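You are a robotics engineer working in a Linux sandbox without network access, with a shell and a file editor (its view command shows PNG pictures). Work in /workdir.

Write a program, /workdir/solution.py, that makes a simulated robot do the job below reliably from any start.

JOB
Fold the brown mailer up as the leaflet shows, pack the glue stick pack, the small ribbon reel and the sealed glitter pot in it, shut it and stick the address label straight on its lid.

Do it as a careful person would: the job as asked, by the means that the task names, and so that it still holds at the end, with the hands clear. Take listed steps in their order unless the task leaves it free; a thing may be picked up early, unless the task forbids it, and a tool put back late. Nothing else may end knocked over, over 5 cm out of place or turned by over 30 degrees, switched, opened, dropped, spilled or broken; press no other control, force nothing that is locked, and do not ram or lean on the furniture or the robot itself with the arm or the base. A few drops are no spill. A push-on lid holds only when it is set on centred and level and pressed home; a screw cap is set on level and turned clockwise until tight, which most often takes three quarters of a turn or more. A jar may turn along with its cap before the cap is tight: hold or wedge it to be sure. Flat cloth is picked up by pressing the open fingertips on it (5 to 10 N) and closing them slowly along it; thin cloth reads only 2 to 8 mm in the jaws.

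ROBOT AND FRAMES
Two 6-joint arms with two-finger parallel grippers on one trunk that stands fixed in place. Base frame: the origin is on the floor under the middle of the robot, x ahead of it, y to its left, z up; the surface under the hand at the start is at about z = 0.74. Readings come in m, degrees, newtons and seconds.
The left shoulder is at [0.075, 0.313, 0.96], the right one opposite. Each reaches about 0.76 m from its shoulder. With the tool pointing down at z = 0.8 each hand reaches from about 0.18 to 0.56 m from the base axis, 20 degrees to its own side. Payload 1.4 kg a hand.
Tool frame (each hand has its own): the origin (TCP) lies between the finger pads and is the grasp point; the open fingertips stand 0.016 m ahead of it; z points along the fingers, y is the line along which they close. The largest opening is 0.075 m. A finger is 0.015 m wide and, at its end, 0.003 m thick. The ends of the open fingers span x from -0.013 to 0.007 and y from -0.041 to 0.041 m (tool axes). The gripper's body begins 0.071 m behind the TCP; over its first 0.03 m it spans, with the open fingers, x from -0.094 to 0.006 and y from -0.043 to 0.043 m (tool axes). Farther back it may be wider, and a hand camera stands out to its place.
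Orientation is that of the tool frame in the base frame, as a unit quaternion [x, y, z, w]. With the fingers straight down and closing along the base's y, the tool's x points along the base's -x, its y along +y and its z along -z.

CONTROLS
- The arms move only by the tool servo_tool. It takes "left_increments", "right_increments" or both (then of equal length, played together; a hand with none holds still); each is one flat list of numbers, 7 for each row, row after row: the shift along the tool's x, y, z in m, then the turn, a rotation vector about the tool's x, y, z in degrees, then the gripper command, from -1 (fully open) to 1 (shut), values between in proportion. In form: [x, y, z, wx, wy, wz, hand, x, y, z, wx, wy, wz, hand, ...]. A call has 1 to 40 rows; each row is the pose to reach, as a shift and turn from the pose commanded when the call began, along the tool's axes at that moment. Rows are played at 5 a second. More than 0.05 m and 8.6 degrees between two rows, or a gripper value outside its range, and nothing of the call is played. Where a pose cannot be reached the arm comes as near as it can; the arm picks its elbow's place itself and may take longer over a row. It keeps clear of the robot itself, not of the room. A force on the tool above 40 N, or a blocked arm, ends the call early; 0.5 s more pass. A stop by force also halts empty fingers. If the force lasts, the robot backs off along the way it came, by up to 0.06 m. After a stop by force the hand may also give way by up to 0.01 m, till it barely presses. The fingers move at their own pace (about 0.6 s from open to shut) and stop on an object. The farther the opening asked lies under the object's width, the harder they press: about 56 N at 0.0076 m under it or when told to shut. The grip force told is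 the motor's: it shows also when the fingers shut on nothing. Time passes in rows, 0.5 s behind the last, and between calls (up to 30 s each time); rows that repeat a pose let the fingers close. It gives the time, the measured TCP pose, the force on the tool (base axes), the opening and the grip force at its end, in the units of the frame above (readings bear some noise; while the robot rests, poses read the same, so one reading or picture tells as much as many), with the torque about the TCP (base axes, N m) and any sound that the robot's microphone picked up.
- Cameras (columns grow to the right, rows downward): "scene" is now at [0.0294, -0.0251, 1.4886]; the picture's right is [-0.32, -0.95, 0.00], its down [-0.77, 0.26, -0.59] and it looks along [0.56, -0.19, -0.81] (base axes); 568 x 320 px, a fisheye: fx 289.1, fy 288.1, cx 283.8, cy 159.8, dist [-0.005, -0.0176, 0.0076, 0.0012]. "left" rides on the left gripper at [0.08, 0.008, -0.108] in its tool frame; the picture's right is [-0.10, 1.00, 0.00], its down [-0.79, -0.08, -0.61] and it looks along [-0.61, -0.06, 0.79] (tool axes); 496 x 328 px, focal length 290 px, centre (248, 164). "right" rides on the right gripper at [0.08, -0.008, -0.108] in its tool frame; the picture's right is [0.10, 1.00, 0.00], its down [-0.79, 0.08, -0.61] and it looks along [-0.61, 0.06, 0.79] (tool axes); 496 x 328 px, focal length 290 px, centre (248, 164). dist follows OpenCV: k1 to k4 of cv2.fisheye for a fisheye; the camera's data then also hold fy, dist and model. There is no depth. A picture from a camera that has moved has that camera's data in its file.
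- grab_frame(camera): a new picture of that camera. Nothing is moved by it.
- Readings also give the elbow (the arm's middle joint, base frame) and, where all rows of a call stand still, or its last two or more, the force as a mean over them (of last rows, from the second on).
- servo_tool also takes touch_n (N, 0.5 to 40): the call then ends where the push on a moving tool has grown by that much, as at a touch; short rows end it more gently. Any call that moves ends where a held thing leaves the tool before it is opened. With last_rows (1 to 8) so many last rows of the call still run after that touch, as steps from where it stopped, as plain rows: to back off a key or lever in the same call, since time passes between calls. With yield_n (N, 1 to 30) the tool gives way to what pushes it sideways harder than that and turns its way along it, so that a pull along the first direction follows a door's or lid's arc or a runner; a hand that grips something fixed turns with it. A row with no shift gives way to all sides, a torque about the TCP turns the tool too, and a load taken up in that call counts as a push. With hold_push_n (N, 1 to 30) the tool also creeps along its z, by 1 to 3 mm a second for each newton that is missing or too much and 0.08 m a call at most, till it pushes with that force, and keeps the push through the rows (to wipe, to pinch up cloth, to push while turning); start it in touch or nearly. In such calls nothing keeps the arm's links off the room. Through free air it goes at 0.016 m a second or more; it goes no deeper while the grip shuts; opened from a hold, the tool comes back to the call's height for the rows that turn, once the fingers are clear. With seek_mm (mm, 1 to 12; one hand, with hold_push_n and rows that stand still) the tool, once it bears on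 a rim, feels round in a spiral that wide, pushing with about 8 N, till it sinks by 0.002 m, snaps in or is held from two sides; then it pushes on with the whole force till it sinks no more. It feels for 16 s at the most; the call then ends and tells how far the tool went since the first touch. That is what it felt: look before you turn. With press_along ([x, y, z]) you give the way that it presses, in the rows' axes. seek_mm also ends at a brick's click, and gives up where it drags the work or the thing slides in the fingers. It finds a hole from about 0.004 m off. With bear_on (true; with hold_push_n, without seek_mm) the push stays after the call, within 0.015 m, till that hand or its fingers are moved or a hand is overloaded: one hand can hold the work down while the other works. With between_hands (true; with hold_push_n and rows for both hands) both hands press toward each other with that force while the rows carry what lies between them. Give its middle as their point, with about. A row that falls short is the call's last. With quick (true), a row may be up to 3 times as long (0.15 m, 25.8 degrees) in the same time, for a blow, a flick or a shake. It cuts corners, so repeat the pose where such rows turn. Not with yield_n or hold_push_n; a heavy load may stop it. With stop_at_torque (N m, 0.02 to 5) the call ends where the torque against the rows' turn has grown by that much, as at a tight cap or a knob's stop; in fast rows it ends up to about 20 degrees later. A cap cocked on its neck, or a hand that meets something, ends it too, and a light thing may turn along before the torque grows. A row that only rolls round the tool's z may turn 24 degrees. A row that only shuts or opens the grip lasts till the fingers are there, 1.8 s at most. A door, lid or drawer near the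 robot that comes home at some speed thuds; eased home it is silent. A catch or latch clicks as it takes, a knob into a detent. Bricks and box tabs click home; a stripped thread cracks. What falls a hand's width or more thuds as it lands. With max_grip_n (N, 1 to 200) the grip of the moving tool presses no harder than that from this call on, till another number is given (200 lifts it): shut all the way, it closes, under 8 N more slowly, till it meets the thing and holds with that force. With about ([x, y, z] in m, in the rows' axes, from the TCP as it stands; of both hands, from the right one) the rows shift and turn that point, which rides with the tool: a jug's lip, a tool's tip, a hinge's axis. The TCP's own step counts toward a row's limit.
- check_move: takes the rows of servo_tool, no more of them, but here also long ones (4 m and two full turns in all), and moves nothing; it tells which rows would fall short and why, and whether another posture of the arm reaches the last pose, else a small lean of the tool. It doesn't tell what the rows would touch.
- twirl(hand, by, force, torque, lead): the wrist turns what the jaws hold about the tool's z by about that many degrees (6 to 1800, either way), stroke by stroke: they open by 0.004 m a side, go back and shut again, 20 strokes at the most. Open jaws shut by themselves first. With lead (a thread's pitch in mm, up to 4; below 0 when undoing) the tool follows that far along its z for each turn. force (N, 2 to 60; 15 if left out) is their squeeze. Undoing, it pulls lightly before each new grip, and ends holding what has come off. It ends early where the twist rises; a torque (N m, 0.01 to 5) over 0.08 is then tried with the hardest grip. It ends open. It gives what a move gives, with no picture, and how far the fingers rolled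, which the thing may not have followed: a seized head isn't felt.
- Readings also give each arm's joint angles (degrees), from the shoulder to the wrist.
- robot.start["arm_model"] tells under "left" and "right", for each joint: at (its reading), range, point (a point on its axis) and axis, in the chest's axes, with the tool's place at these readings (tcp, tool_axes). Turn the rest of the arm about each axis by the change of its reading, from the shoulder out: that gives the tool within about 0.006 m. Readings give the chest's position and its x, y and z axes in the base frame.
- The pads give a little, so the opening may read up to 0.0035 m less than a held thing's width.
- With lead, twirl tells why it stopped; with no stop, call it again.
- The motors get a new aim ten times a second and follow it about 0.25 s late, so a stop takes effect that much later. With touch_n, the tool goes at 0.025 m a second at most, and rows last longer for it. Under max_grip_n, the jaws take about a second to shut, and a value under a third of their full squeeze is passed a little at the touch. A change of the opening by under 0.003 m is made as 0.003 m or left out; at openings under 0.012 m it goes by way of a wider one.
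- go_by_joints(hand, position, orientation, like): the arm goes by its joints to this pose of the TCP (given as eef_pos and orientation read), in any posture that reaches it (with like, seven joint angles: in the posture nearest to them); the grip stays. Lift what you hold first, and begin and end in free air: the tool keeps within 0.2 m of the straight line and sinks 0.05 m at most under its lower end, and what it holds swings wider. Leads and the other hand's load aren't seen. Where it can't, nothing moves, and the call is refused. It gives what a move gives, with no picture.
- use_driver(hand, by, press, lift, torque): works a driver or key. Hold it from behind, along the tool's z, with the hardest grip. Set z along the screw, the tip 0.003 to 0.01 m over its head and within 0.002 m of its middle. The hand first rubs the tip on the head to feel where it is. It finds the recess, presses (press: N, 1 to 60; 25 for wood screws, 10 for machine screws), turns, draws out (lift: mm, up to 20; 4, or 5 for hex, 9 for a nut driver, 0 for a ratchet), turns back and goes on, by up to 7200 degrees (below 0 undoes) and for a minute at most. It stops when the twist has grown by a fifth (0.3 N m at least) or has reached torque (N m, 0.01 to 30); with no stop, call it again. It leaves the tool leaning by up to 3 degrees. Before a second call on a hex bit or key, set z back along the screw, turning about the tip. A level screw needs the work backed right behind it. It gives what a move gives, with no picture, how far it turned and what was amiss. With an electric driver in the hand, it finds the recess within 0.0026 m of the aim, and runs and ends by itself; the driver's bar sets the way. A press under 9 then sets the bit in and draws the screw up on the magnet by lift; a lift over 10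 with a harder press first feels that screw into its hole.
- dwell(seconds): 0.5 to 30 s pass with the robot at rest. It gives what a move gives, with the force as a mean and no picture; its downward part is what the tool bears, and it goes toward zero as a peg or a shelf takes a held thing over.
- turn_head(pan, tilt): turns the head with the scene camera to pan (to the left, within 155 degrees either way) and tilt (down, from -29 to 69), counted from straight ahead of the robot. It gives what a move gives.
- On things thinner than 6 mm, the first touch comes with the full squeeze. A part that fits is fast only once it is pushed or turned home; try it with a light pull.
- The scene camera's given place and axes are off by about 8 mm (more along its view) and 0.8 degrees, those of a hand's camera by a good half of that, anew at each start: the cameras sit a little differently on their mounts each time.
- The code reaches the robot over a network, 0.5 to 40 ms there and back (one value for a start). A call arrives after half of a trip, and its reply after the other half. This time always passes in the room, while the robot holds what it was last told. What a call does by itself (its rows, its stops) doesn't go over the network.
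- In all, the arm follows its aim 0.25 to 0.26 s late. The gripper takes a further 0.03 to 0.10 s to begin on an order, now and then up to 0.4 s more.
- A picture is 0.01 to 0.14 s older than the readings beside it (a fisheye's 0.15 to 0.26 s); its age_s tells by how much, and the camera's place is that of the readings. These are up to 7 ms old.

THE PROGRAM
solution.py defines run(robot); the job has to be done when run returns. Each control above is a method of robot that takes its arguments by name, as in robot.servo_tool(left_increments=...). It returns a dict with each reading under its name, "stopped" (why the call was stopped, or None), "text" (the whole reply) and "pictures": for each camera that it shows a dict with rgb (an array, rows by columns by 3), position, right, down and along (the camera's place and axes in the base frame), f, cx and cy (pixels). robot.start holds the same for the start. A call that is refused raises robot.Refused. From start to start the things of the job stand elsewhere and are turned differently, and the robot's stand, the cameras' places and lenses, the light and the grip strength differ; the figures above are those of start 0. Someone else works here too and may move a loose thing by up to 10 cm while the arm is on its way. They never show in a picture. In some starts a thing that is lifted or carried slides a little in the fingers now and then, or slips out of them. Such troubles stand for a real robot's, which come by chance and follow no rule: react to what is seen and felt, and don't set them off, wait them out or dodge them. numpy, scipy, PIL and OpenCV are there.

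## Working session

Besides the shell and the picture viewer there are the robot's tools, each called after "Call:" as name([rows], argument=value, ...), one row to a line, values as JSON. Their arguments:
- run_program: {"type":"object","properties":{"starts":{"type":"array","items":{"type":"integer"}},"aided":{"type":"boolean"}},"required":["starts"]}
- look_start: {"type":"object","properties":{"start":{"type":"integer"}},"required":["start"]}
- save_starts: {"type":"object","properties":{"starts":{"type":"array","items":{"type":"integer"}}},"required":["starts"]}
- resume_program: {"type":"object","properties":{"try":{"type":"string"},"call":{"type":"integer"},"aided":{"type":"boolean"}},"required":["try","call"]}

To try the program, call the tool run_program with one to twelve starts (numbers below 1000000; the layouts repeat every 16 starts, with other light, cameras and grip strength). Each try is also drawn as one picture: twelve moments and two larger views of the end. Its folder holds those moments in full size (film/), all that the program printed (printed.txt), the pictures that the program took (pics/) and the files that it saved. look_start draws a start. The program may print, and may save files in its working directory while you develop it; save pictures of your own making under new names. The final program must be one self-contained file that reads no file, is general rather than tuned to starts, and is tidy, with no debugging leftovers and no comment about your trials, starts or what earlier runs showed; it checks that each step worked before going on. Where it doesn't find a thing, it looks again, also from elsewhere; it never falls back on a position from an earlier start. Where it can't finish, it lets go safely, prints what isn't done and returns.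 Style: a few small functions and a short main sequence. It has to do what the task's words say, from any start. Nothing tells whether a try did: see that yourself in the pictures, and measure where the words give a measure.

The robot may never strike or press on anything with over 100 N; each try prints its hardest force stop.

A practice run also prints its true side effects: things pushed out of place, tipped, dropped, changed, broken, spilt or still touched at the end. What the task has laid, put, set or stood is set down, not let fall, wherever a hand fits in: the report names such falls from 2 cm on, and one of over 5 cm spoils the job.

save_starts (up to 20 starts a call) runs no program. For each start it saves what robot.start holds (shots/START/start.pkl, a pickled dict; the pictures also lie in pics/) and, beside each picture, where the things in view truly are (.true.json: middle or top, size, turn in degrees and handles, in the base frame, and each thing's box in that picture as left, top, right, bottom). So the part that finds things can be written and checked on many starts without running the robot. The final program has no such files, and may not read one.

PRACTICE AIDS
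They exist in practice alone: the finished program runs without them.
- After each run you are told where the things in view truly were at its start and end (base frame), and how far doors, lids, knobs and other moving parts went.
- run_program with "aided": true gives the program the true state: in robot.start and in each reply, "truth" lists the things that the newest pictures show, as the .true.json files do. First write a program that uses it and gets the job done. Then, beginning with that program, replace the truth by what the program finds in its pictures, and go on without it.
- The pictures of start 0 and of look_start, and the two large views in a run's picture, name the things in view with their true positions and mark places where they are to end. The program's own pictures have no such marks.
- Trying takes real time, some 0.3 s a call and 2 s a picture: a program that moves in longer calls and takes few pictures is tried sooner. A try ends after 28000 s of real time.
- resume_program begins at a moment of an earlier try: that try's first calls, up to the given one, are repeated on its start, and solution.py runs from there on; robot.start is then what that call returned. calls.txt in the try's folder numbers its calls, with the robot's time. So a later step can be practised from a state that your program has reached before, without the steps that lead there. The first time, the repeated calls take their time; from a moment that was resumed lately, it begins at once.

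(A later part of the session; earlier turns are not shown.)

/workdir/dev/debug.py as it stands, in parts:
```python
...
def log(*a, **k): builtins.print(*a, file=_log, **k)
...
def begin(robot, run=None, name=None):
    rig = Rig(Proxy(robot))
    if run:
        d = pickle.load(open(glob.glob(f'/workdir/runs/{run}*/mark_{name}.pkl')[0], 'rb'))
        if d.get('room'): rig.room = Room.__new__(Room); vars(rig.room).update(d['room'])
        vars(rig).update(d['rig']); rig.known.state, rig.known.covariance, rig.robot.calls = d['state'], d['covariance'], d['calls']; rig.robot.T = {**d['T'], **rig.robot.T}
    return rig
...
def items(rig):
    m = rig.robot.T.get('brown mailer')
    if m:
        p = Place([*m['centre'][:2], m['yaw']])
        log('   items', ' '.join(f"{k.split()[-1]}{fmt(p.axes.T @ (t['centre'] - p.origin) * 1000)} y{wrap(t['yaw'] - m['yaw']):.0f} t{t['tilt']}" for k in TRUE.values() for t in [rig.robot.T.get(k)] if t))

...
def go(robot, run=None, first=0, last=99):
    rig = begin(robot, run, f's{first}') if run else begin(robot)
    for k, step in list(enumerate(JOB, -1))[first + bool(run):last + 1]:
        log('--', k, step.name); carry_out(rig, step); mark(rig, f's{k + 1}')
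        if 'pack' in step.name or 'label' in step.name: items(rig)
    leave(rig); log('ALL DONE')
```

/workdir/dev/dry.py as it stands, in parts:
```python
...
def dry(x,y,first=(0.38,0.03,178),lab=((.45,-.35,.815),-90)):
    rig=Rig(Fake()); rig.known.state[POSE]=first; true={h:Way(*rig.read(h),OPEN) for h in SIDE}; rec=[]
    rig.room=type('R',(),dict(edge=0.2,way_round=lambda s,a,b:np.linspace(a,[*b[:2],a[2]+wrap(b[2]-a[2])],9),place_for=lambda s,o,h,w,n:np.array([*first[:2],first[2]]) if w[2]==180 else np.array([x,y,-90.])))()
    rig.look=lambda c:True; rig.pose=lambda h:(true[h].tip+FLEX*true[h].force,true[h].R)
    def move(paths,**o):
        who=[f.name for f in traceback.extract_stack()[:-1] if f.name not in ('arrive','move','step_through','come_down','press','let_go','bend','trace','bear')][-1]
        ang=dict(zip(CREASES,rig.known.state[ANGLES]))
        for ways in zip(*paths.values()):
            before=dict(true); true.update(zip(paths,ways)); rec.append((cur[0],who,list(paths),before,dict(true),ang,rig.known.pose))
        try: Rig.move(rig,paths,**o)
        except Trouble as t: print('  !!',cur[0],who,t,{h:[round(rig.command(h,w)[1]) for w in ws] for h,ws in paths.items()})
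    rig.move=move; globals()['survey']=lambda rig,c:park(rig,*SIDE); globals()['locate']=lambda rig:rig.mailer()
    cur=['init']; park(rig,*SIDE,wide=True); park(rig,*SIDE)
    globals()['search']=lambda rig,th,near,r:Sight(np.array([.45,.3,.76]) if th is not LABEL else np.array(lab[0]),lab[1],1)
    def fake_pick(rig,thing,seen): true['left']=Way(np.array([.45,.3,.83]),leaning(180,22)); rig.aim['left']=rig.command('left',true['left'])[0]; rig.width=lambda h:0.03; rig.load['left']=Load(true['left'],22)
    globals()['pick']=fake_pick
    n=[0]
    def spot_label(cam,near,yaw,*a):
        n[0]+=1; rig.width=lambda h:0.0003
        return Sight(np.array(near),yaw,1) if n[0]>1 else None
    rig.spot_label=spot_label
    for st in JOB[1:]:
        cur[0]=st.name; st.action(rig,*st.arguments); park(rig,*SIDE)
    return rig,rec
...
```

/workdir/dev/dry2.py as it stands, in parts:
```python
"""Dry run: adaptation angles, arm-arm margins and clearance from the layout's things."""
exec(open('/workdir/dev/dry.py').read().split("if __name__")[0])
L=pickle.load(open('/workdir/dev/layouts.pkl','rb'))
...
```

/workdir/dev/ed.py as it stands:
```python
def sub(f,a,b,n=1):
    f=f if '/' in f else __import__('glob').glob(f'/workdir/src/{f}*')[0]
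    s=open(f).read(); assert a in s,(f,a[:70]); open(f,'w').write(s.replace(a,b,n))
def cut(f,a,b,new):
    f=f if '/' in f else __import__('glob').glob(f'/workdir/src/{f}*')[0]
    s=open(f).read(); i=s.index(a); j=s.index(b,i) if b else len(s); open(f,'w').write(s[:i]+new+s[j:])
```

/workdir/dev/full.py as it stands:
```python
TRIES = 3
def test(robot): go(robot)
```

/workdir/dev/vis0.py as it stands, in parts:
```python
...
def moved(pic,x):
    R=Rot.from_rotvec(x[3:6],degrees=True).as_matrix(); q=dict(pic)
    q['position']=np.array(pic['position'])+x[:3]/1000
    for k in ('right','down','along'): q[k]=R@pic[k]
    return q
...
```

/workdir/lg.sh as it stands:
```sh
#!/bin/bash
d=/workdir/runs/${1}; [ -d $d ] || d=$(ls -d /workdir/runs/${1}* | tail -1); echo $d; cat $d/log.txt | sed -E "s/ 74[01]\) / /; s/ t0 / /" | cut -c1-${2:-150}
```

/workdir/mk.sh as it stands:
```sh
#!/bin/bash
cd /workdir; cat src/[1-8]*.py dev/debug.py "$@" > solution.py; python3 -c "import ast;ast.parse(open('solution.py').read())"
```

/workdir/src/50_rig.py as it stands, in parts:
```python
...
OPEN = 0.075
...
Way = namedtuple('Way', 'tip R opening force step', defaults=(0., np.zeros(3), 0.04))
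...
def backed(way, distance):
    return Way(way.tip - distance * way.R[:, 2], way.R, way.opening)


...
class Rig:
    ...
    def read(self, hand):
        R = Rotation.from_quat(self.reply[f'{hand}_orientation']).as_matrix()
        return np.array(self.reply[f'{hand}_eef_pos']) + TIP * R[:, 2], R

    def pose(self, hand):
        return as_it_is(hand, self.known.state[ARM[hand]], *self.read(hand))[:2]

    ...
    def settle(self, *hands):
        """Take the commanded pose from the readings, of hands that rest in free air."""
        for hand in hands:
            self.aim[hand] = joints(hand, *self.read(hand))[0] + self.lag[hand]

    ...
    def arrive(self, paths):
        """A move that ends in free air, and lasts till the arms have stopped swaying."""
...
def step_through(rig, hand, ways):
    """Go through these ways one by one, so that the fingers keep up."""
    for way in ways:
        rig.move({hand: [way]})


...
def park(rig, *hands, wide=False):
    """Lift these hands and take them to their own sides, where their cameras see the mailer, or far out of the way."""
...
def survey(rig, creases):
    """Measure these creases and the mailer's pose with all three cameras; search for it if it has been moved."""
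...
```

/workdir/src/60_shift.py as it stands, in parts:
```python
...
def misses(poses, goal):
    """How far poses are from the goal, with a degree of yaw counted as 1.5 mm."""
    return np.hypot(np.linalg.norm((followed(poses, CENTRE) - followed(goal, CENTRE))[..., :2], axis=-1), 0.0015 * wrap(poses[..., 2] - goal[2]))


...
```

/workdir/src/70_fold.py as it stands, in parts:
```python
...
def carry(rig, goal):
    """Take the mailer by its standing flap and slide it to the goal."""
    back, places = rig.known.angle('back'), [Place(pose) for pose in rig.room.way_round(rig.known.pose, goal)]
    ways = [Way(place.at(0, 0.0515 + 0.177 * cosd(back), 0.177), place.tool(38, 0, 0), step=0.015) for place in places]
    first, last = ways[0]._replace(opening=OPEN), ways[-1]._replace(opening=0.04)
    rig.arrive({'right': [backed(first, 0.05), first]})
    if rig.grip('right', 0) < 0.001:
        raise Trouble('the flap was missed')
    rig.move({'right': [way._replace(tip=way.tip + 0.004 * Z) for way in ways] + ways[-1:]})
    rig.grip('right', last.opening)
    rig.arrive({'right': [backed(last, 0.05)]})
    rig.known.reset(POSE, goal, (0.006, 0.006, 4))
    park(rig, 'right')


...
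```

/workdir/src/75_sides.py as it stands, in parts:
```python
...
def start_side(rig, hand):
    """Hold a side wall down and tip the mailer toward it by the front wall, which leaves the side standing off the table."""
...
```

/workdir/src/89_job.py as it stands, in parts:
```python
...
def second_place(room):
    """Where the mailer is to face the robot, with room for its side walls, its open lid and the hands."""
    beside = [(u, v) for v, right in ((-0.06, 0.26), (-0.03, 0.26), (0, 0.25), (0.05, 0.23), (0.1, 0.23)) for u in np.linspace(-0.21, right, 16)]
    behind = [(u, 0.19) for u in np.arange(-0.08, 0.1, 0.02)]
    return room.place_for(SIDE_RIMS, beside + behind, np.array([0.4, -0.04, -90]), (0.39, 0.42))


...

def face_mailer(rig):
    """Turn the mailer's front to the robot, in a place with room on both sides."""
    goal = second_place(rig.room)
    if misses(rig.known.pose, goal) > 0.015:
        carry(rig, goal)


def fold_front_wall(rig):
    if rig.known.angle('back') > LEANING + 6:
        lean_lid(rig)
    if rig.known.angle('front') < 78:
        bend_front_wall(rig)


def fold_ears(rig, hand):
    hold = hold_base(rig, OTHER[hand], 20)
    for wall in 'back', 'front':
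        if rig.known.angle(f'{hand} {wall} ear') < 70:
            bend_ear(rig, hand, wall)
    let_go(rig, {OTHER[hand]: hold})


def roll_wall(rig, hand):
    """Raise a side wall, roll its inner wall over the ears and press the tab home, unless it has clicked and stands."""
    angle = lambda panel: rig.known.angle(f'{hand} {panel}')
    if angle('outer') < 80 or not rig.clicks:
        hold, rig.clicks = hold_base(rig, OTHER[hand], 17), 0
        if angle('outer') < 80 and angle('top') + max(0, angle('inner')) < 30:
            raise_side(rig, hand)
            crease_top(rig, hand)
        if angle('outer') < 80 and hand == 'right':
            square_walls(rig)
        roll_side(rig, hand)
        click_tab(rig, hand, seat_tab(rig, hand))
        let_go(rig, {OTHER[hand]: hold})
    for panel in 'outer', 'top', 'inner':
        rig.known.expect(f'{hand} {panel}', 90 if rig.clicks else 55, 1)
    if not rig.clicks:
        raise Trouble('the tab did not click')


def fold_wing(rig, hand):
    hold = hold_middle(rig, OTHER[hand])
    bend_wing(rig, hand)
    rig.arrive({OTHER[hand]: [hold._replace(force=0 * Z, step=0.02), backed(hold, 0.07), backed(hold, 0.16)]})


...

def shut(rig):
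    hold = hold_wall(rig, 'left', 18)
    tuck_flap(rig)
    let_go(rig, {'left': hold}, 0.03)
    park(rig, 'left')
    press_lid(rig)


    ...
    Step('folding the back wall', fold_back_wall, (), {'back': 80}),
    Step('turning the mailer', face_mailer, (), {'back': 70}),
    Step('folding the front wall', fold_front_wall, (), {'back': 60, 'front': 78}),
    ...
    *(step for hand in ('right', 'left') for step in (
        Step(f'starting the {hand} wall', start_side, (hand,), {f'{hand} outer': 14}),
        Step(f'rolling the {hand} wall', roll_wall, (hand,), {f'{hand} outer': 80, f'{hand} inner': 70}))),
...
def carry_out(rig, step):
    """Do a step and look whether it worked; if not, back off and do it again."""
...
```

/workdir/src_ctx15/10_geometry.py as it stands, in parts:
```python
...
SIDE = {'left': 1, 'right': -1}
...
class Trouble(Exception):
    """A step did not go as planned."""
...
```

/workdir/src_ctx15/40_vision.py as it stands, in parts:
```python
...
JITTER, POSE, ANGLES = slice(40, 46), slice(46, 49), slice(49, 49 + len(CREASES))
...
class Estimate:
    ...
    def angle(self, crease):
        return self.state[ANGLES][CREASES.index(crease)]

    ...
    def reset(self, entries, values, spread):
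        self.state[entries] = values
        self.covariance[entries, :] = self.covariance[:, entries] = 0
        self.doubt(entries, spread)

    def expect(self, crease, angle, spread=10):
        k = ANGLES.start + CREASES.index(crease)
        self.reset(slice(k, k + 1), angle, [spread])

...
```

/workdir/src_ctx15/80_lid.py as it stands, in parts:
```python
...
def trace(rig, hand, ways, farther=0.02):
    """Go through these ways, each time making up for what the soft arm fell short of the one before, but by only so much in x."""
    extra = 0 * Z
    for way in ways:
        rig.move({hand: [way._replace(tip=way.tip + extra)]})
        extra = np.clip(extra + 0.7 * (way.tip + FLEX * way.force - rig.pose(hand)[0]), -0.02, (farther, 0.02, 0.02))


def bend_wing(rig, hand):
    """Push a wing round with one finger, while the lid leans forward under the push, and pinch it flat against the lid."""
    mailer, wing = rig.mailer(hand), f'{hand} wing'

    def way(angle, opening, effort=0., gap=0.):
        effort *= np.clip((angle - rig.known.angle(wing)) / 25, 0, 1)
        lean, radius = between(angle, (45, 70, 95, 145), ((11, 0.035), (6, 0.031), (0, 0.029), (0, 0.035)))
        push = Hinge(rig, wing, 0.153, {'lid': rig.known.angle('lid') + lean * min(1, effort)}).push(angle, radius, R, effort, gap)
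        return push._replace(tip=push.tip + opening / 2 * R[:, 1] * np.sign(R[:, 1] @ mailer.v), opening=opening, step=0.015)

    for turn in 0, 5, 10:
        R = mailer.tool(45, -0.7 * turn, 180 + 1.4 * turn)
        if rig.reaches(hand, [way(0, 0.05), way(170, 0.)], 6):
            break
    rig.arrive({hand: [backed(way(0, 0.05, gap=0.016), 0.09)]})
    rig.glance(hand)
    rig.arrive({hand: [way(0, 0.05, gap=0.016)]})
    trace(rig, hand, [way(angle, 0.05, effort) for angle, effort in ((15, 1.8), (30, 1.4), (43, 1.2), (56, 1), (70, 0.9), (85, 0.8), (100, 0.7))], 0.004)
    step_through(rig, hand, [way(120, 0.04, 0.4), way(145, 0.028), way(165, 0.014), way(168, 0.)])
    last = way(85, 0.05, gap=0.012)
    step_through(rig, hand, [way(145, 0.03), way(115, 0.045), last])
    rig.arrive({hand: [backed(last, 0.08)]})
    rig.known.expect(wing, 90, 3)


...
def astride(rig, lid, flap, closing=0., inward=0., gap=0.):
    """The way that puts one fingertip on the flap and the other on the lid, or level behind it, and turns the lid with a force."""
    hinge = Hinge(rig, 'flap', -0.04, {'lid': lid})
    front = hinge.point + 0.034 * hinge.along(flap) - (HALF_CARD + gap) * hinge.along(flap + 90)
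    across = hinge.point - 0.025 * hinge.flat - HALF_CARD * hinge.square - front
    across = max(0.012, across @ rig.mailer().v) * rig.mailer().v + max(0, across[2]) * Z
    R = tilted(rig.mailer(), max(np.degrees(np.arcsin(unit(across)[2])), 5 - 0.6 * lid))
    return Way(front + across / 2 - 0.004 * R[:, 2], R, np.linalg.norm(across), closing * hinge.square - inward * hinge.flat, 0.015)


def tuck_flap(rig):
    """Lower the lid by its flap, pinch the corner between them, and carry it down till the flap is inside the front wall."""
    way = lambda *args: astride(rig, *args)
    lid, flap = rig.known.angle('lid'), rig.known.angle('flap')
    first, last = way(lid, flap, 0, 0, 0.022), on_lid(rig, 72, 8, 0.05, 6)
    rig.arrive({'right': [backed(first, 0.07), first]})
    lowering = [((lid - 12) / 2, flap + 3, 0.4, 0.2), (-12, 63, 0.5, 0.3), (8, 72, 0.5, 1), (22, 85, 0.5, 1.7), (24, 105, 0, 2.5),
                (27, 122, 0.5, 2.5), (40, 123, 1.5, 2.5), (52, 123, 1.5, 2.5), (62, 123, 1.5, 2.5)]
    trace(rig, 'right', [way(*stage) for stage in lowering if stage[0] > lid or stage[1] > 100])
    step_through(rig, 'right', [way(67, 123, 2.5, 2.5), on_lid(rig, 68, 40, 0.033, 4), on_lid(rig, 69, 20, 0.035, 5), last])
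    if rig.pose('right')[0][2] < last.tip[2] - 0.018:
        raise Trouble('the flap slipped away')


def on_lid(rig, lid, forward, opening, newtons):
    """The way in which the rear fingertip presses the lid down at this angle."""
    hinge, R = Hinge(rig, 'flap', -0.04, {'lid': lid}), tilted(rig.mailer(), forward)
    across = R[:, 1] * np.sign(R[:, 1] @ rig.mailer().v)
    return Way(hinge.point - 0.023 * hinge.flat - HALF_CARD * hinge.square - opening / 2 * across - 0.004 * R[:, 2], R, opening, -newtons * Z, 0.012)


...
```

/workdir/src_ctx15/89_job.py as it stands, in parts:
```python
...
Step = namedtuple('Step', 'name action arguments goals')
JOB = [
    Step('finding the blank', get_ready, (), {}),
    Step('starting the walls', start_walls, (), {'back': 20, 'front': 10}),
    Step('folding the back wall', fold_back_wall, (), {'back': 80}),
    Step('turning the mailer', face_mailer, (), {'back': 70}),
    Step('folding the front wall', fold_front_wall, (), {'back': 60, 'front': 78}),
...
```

```bash
cd /workdir && python3 - <<'E'
exec(open('/workdir/dev/ed.py').read())
cut('80',"def tuck_flap(rig):","\n\ndef on_lid",'''def tuck_flap(rig):
    """Lower the lid by its flap, pinch the corner between them, and carry it down till the flap is inside the front wall."""
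    way = lambda *args: astride(rig, *args)
    lid, flap = rig.known.angle('lid'), rig.known.angle('flap')
    if lid < 38:
        first = way(lid, flap, 0, 0, 0.022)
        stages = [((lid - 12) / 2, flap + 3, 0.4, 0.2), (-12, 63, 0.5, 0.3), (8, 72, 0.5, 1), (22, 85, 0.5, 1.7)]
        stages = [stage for stage in stages if stage[0] > lid] + [(24, 105, 0, 2.5), (27, 122, 0.5, 2.5), (40, 123, 1.5, 2.5)]
    else:  # the flap hangs over the front wall, and has to be drawn back by its tip
        first = way(lid, 172 - lid, 0, 0, 0.046)
        stages = [(lid - 3, 170 - lid, 0, 1, 0.026), (45, 115, 0, 2, 0.008), (42, 123, 0.5, 2.5)]
    rig.arrive({'right': [backed(first, 0.07), first]})
    trace(rig, 'right', [way(*stage) for stage in stages + [(53, 123, 1.5, 2.5), (63, 123, 2, 2.5)]])
    last = on_lid(rig, 76, 8, 0.05, 7.5)
    step_through(rig, 'right', [way(68, 123, 3, 2.5), on_lid(rig, 70, 40, 0.033, 5), on_lid(rig, 73, 20, 0.035, 6.5), last])
    if rig.pose('right')[0][2] < last.tip[2] - 0.028:
        raise Trouble('the flap slipped away')
''')
sub('80',"    return Way(front + across / 2 - 0.004 * R[:, 2], R, np.linalg.norm(across),","    return Way(front + across / 2 - 0.004 * R[:, 2], R, min(OPEN, np.linalg.norm(across)),")
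sub('89',"""def shut(rig):
""","""def shut(rig):
    if rig.known.angle('lid') > 0:
        survey(rig, ('lid', 'flap'))
""")
E
cat dev/wg.py; python3 dev/wg.py 101; sed -n '/-- 11 folding the left wing/,/== s12/p' runs/101_start42/log.txt | cut -c1-150 | sed -E "s/ 74[01]\) / /; s/ t0 / /" | grep -v "look\|hold_middle\|press"
```

```text
import glob,re,sys
for f in sorted(sum((glob.glob(f'/workdir/runs/{p}*/log.txt') for p in sys.argv[1:]),[])):
    L=open(f).read().split('\n'); cur=[]; lean=0
    for l in L:
        m=re.match(r'\d+ bend_wing: ([lr])\((\S+) (\S+) (\S+)\) e\((\S+) (\S+) (\S+)\)',l)
        if m: cur.append((m[1],*map(int,m.groups()[1:])))
        if 'leant' in l: lean=max(lean,int(re.search(r'up to (\d+)',l)[1]))
        m=re.search(r'SURVEY.*[RL]wing \S+/(\S+)',l)
        if m and len(cur)>9:
            s=1 if cur[0][0]=='r' else -1
            print(f.split('/')[-2][:3]+f.split('/')[-2][9:],cur[0][0],'ev',*[f'{c[5]:3d}' for c in cur[2:10]],' eu',*[f'{s*c[4]:3d}' for c in cur[2:10]],' ->',m[1],lean or '')
        if 'SURVEY' in l: cur=[]; lean=0
10132 r ev   6   6   4  -3  -4  -3  -2   3  eu   1  -1  -2  -4  -6  -6  -7  -1  -> 92 
10132 l ev   4   3   2  -2   0  -1   1   2  eu   0   0  -1  -1  -4  -6  -5  -1  -> 91 
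10133 r ev   0  -2   0  -1   0   2   6   3  eu  -1  -4  -5  -2  -4  -3  -1   2  -> 91 
10133 l ev   0   0   1  -2   5  13  26  20  eu  -2  -1   1  -1  -4  -1   4   2  -> 26 4
10133 l ev  -2  -3  -4  -8  -5   1   3   2  eu   0   0  -2  -4  -7  -6  -4  -1  -> 89 
10135 r ev   4   6   6   4  -2   0   2   4  eu  -2  -6  -5  -5  -8  -8  -7  -2  -> 90 
10135 l ev   1  -3  -5  -6  -4  -1   0   3  eu   1   1   0  -3  -4  -5  -4  -1  -> 90 
10138 r ev   3   1  -1  -4  -1  -2  -1   2  eu   0   0  -1  -2  -5  -5  -8  -3  -> 91 
10138 l ev   3   3   5   4  -3   0  -1   3  eu   0  -3  -2  -1  -4  -5  -5  -2  -> 90 
10139 r ev   2   2   3   1  -2  -1  -2   2  eu  -2  -5  -3  -3  -5  -6  -7  -3  -> 90 
10139 l ev   0   1  -2  -5  -3   1   0   2  eu  -1   0   0  -2  -4  -3  -5  -1  -> 89 
10140 r ev   1   1   3   1  -3   1   0   1  eu  -1  -4  -4  -3  -5  -5  -5  -1  -> 91 
10140 l ev   1   1   3  -1  -3  -2  -2   1  eu  -1  -2   0  -2  -5  -5  -6  -1  -> 92 
10142 r ev   2   3   4   3   0  -1  -1   2  eu  -1  -3  -2  -1  -4  -5  -6  -2  -> 90 
10142 l ev   0  -2  -4  -6   0   6  16  20  eu   0   0   0  -2  -4  -1   4  10  -> 29 
10142 l ev   0  -1  -2  -6  -4   1   6   4  eu   1   0  -3  -6  -7  -5  -3   0  -> 91 
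10144 r ev   5   4   2  -2  -3  -2  -2   2  eu  -1  -2  -1  -2  -4  -5  -4   1  -> 91 
10144 l ev   2   0  -3  -3  -2   2   4   4  eu   0  -1  -2  -3  -6  -4  -2   3  -> 90 
10146 r ev   0   1   2  -1  -1   1   3   2  eu  -2  -3  -2  -3  -4  -4  -2   1  -> 90 
10146 l ev   0   1   1  -1  -1   1   0   1  eu  -2  -3  -2  -1  -4  -4  -5  -1  -> 92 
10147 r ev   0   2   3  -1  -2  -2  -3   1  eu   0  -3  -1  -2  -3  -5  -8  -2  -> 90 
10147 l ev   2   1   0  -2  -1   2   3   3  eu  -1  -1  -1  -3  -5  -3  -4  -1  -> 91 
-- 11 folding the left wing
410 bend_wing: l(-175 98 173) e(0 3 5) F(1 -1 1) w50 | (408 -59 -91 
413 bend_wing: l(-113 98 103) e(-1 -1 -2) F(-0 0 0) w50 | (408 -59 -91 
416 bend_wing: l(-111 65 99) e(-0 0 -3) F(0 4 -1) w50 | (409 -59 -91 back=91 Lwing=10 lid=4
417 bend_wing: l(-108 54 98) e(-0 -2 -5) F(-2 1 0) w50 | (409 -59 -91 Lwing=24 lid=6
418 bend_wing: l(-104 47 97) e(-0 -4 -7) F(-2 3 -1) w50 | (409 -59 -91 Lwing=39
419 bend_wing: l(-94 45 100) e(2 -6 -6) F(-2 -1 -1) w50 | (409 -59 -91 Lwing=55 lid=3
420 bend_wing: l(-86 53 108) e(4 0 1) F(-1 5 -1) w50 | (409 -59 -91 Lwing=57 lid=4
421 bend_wing: l(-83 54 108) e(1 6 3) F(-5 1 1) w50 | (409 -59 -91 lid=6
422 bend_wing: l(-79 59 107) e(-4 16 5) F(-6 0 1) w50 | (409 -59 -91 lid=8
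423 bend_wing: l(-73 63 107) e(-10 20 5) F(-7 -2 2) w40 | (409 -60 -91 Lwing=30 lid=6
424 bend_wing: l(-73 62 102) e(-22 18 0) F(-8 0 1) w28 | (409 -60 -92 lid=3
425 bend_wing: l(-50 55 100) e(-10 9 -7) F(-3 1 -0) w14 | (409 -60 -92 Lwing=29 lid=10 Rinner=91 Rtop=88
426 bend_wing: l(-45 50 102) e(-6 10 -5) F(-1 3 -1) w0 | (409 -60 -92 Lwing=30
427 bend_wing: l(-51 55 107) e(0 10 5) F(1 -0 0) w30 | (409 -60 -92 flap=-1 Lwing=29 lid=15
428 bend_wing: l(-62 58 110) e(5 13 7) F(3 3 1) w45 | (409 -60 -91 lid=17
429 bend_wing: l(-95 56 111) e(-1 7 7) F(0 -2 1) w50 | (409 -60 -91 Lwing=32 lid=9
430 bend_wing: l(-149 46 160) e(1 -0 -1) F(0 1 -1) w50 | (409 -60 -91 Lwing=29 lid=6
432 fold_wing: r(63 -50 140) e(1 -2 0) F(-0 1 -0) w0 | (409 -60 -91 
438 SURVEY lid 1>9/6 Lwing 90>30/29 cpu1.1
   TROUBLE the left wing did not stay bent
443 SURVEY lid 9>9/6 Lwing 30>30/29 cpu1.1
447 bend_wing: l(-175 92 171) e(-0 3 0) F(0 1 -0) w50 | (409 -60 -91 
450 bend_wing: l(-110 88 107) e(1 -4 -1) F(-1 3 -1) w50 | (409 -60 -91 
452 bend_wing: l(-112 68 102) e(-1 -0 -2) F(-1 -2 1) w50 | (409 -60 -91 
453 bend_wing: l(-108 59 101) e(-0 -1 -2) F(0 1 -1) w50 | (409 -60 -91 
454 bend_wing: l(-100 47 99) e(3 -2 -0) F(-0 5 -0) w50 | (409 -60 -91 Lwing=44 lid=7
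455 bend_wing: l(-94 38 96) e(6 -6 0) F(-1 -1 1) w50 | (409 -60 -91 Lwing=61
456 bend_wing: l(-86 43 100) e(7 -4 3) F(-3 -0 1) w50 | (409 -60 -91 Lwing=68
457 bend_wing: l(-82 46 102) e(5 1 5) F(-3 0 1) w50 | (409 -60 -91 Lwing=74
458 bend_wing: l(-76 46 98) e(3 6 2) F(-3 1 -0) w50 | (409 -60 -91 Lwing=91 lid=6
459 bend_wing: l(-63 40 97) e(0 4 -2) F(-1 -0 0) w40 | (409 -60 -91 back=90 Lwing=119 lid=3
460 bend_wing: l(-57 37 95) e(-6 -0 -4) F(-2 -2 1) w28 | (409 -60 -91 Lwing=132
461 bend_wing: l(-51 41 96) e(-7 0 -5) F(-2 -2 1) w14 | (409 -60 -91 Lwing=157
462 bend_wing: l(-50 41 97) e(-7 5 -5) F(-3 2 1) w6/8N | (410 -60 -91 Lwing=172 lid=7
463 bend_wing: l(-54 38 96) e(-2 -1 -3) F(-1 -1 0) w30 | (410 -60 -91 Lwing=139 lid=4
464 bend_wing: l(-68 37 96) e(-1 -1 -4) F(1 0 -1) w45 | (410 -60 -91 Lwing=111
465 bend_wing: l(-95 45 99) e(-1 1 -1) F(0 3 -0) w50 | (410 -60 -91 Lwing=91
466 bend_wing: l(-152 39 155) e(-1 -1 -1) F(1 -2 -1) w50 | (410 -60 -91 
468 fold_wing: r(65 -47 139) e(3 1 -1) F(-1 0 -0) w0 | (410 -59 -91 
474 SURVEY lid 9>5/4 Lwing 90>85/91 cpu1.1
== s12: call 474, t=0 s, real 1707 s
```

```bash
cd /workdir && python3 - <<'E'
exec(open('/workdir/dev/ed.py').read())
sub('80',"((11, 0.035), (6, 0.031), (0, 0.029), (0, 0.035))","((11, 0.035), (6, 0.033), (0, 0.032), (0, 0.035))")
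sub('80',"(100, 0.7))], 0.004)","(100, 0.7))], 0.002)")
cut('89','def face_mailer(rig):','\n\ndef fold_front_wall','''def face_mailer(rig, tolerance=0.04):
    """Turn the mailer's front to the robot, in a place with room on both sides; bring it back there if it has been moved."""
    goal = second_place(rig.room)
    for part in 1, 1.6:
        if misses(rig.known.pose, goal) > part * tolerance:
            carry(rig, goal)
            survey(rig, ('back',))
''')
sub('89',"def fold_front_wall(rig):\n","def fold_front_wall(rig):\n    face_mailer(rig)\n")
sub('89',"def fold_ears(rig, hand):\n","def fold_ears(rig, hand):\n    face_mailer(rig)\n")
sub('89',"def fold_wing(rig, hand):\n","def fold_wing(rig, hand):\n    face_mailer(rig, 0.055)\n")
sub('89',"Step('turning the mailer', face_mailer, (), {'back': 70})","Step('turning the mailer', face_mailer, (0.014,), {'back': 70})")
sub('89',"def roll_wall(rig, hand):","def start_wall(rig, hand):\n    face_mailer(rig, 0.05)\n    start_side(rig, hand)\n\n\ndef roll_wall(rig, hand):")
sub('89',"wall', start_side, (hand,)","wall', start_wall, (hand,)")
sub('70',"    rig.known.reset(POSE, goal, (0.006, 0.006, 4))\n    park(rig, 'right')\n","    rig.known.reset(POSE, goal, (0.006, 0.006, 4))\n")
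sub('/workdir/dev/dry.py',"globals()['survey']=lambda rig,c:park(rig,*SIDE)","globals()['survey']=lambda rig,c:park(rig,*SIDE)")
E
python3 dev/dry2.py 1 37 43 46 38 2 && cat > dev/t.py <<'E'
def test(robot): go(robot,'101_start33',16)
E
grep -n "^== s16" runs/101_start33/log.txt; grep -n "^59[3-9]\|^60[01]" runs/101_start33/calls.txt | cut -c1-100
```

```text
1 [ 0.4  -0.07] [ 0.4  -0.13]
  adapt Rstart_side:l=6 lay_in:l=4 peel_label:r=9 | arm  | hit 
37 [ 0.37 -0.04] [ 0.39 -0.09]
  adapt  | arm  | hit bend_front_wall:rF=-4 Rbend_ear:rF=-1 Rstart_side:lreel=3 Rraise_side:rF=-2 Rroll_side:rF=3
43 [0.35 0.05] [0.4 0. ]
  adapt  | arm  | hit bend_front_wall:rF=-6 Rbend_ear:rF=-11 Rraise_side:rF=-2 Rroll_side:rF=5
46 [0.38 0.03] [ 0.39 -0.  ]
  adapt  | arm  | hit bend_back_wall:rF=6 Rraise_side:rF=1
38 [0.38 0.05] [0.41 0.05]
  adapt  | arm  | hit 
2 [ 0.38 -0.05] [ 0.39 -0.12]
  adapt  | arm  | hit 
425:== s16: call 560, t=0 s, real 1928 s
593:593 1028.8 s grab_frame
594:594 1028.8 s grab_frame
595:595 1028.9 s grab_frame
596:596 1030.7 s servo_tool
597:597 1031.7 s dwell
598:598 1031.8 s grab_frame
599:599 1031.8 s grab_frame
600:600 1031.8 s grab_frame
601:601 1035.0 s servo_tool
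```

```bash
cd /workdir && cat > dev/t.py <<'E'
def test(robot):
    rig = begin(robot,'101_start33','s16'); rig.robot.calls=595; rig.settle(*SIDE)
    rig.known.expect('lid',91,3); rig.known.expect('flap',90,3); survey(rig, ('lid',))
    carry_out(rig, JOB[-2]); items(rig); log('ALL DONE')
E
./mk.sh dev/t.py
```

```text
(no output)
```

Call:
resume_program(try="101_start33", call=595, aided=true)

```text
start 33: the program ran to its end; ended at 1093 s after 46 calls; force stops 0; side effects: none; picture: runs/102_start33/film.png
truly, at the start (base frame, m): brown mailer middle [0.471, -0.197, 0.741], turned -123.0 degrees; glue stick pack middle [0.633, 0.179, 0.761], turned -46.0 degrees; brown mailer inside top [0.474, -0.199, 0.743], turned -123.0 degrees; small ribbon reel middle [0.413, 0.123, 0.76], turned -8.0 degrees; sealed glitter pot middle [0.549, 0.278, 0.765], turned -108.0 degrees; address label middle [0.565, -0.491, 0.815], turned -65.0 degrees; brown mailer right front ear middle [0.348, -0.244, 0.741], turned to -0.0 degrees (shut 90.0, open 0.0); brown mailer front wall middle [0.405, -0.154, 0.741], turned to 0.0 degrees (shut 90.0, open 0.0); brown mailer right outer wall middle [0.408, -0.293, 0.741], turned to -0.0 degrees (shut 90.0, open 0.0); brown mailer right wall top middle [0.391, -0.318, 0.741], turned to -0.0 degrees (shut 90.0, open 0.0); brown mailer right inner wall middle [0.375, -0.342, 0.741], turned to -0.0 degrees (shut 90.0, open 0.0); brown mailer right back ear middle [0.476, -0.328, 0.741], turned to 0.0 degrees (shut 90.0, open 0.0); brown mailer back wall middle [0.536, -0.239, 0.741], turned to -0.0 degrees (shut 90.0, open 0.0); brown mailer left front ear middle [0.465, -0.065, 0.741], turned to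 -0.0 degrees (shut 90.0, open 0.0); order parts board middle [0.532, 0.213, 0.746], turned -91.0 degrees; brown mailer left outer wall middle [0.533, -0.1, 0.741], turned to -0.0 degrees (shut 90.0, open 0.0)
truly, at the end (base frame, m): address label middle [0.565, -0.491, 0.815], turned -65.0 degrees; brown mailer right wall top middle [0.417, -0.225, 0.795], turned to 81.9 degrees (shut 90.0, open 0.0); brown mailer right outer wall middle [0.417, -0.228, 0.768], turned to 89.5 degrees (shut 90.0, open 0.0); brown mailer right lid wing middle [0.417, -0.216, 0.774], turned to 90.9 degrees (shut 90.0, open 0.0); brown mailer right inner wall middle [0.417, -0.221, 0.77], turned to 97.2 degrees (shut 90.0, open 0.0); brown mailer left wall top middle [0.418, -0.054, 0.794], turned to 94.8 degrees (shut 90.0, open 0.0); brown mailer front wall middle [0.366, -0.139, 0.768], turned to 89.3 degrees (shut 90.0, open 0.0); brown mailer lid middle [0.418, -0.14, 0.793], turned to 91.0 degrees (shut 90.0, open 0.0); brown mailer left outer wall middle [0.418, -0.051, 0.768], turned to 89.5 degrees (shut 90.0, open 0.0); brown mailer left lid wing middle [0.419, -0.063, 0.774], turned to 90.9 degrees (shut 90.0, open 0.0); brown mailer left inner wall middle [0.418, -0.058, 0.768], turned to 84.4 degrees (shut 90.0, open 0.0); order parts board middle [0.532, 0.213, 0.746], turned -91.0 degrees; label feeder middle [0.606, -0.472, 0.777], turned -65.0 degrees
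truly, parts that move: brown mailer right front ear turns from 90 (shut) to 0 (open) degrees: -0 at the start, -24.4 to 151.9 on the way, 89.5 at the end; brown mailer front wall turns from 90 (shut) to 0 (open) degrees: 0 at the start, 0 to 145.1 on the way, 89.3 at the end; brown mailer right outer wall turns from 90 (shut) to 0 (open) degrees: -0 at the start, -0.1 to 90.5 on the way, 89.5 at the end; brown mailer right wall top turns from 90 (shut) to 0 (open) degrees: -0 at the start, -0 to 92.5 on the way, 81.9 at the end; brown mailer right inner wall turns from 90 (shut) to 0 (open) degrees: -0 at the start, -0 to 111.3 on the way, 97.2 at the end; brown mailer right back ear turns from 90 (shut) to 0 (open) degrees: 0 at the start, -27.7 to 157.3 on the way, 89.5 at the end; brown mailer back wall turns from 90 (shut) to 0 (open) degrees: -0 at the start, -0 to 146.2 on the way, 91.1 at the end; brown mailer left front ear turns from 90 (shut) to 0 (open) degrees: -0 at the start, -24.4 to 158.3 on the way, 89.4 at the end
```

```bash
cd /workdir; ./lg.sh 102 150 | grep -v " look "
```

```text
/workdir/runs/102_start33
600 SURVEY lid 91>57/53 cpu0.7
605 SURVEY lid 57>56/53 flap 86>59/65 cpu1.0
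606 hold_wall: l(-111 -25 98) e(-1 -1 -2) F(-1 -0 1) w0 | (429 -138 -91 back=91
609 hold_wall: l(-84 -17 71) e(-0 -1 1) F(-1 -1 0) w0 | (429 -138 -91 
611 hold_wall: l(-83 -20 51) e(1 -4 -8) F(-2 -2 18) w0 | (429 -138 -91 Lwing=94
612 tuck_flap: r(-36 -43 96) e(2 2 0) F(0 -0 1) w74 | (429 -138 -91 
614 tuck_flap: r(-36 -26 104) e(2 7 5) F(2 -3 0) w57/3N | (429 -138 742) -91 back=89 flap=90 Lwing=91 lid=41
   >> stopped in row 1 (right hand): the held thing left the tool; the commanded pose is now the measured one
616 play: l(-84 -19 49) e(0 -3 -9) F(4 1 13) w0 | (427 -137 742) -92 flap=123 lid=21
617 tuck_flap: r(-38 -2 114) e(1 22 11) F(1 -0 3) w41/12N | (427 -137 742) -92 flap=122
617 tuck_flap: r(-38 -2 114) e(1 22 11) F(1 -0 3) w41/12N | (427 -137 742) -92 
618 tuck_flap: r(-38 -9 108) e(0 19 10) F(-1 3 1) w40/58N | (427 -137 742) -92 back=91 flap=125 lid=28
619 tuck_flap: r(-39 -20 97) e(-0 18 13) F(-2 6 -0) w40/56N | (426 -137 742) -92 Lwing=92 lid=39
620 tuck_flap: r(-39 -28 85) e(-2 15 16) F(-1 5 2) w40/56N | (426 -137 -93 Lwing=96 lid=49
   >> stopped in row 1 (right hand): the held thing left the tool; the commanded pose is now the measured one
622 play: l(-82 -18 51) e(1 -2 -7) F(2 2 11) w0 | (427 -139 -93 flap=136 Lwing=98 lid=62
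623 tuck_flap: r(-34 -31 66) e(3 -3 -8) F(-1 1 3) w32/3N | (427 -139 -93 flap=132 Lwing=99 lid=68
623 tuck_flap: r(-34 -31 66) e(3 -3 -8) F(-1 1 3) w32/3N | (427 -139 -93 
624 tuck_flap: r(-36 -34 69) e(2 -1 -6) F(-1 3 0) w32/1N | (427 -139 -93 flap=128 lid=69
625 tuck_flap: r(-35 -37 71) e(3 0 -5) F(-1 1 4) w35/2N | (427 -139 -93 lid=70
626 tuck_flap: r(-34 -41 72) e(3 5 -4) F(0 -1 8) w50 | (427 -138 -93 
627 let_go: l(-88 -20 84) e(-4 -4 -4) F(-3 -3 1) w0 | (421 -138 -91 flap=98 front=90 Lwing=91 lid=81
631 press_lid: r(-33 -53 55) e(5 -5 -12) F(-1 2 4) w50 | (420 -139 -91 flap=92 front=89 lid=87
632 press_lid: r(-31 -57 48) e(7 -7 -9) F(2 -3 18) w50 | (417 -140 -90 flap=88 lid=92
633 wait 10 | (417 -140 -90 
634 let_go: r(-37 -50 113) e(1 -1 -4) F(0 0 -1) w50 | (417 -140 -91 
641 SURVEY lid 91>97/91 cpu0.8
   items pack(-4 34 12) y0 reel(-25 -7 15) y109 t0 pot(44 -5 16) y-16 t0 label(348 154 75) y26 t0
ALL DONE
```

```bash
cd /workdir && ./mk.sh dev/full.py && python3 -c "import ast;ast.parse(open('solution.py').read())"
```

```text
(no output)
```

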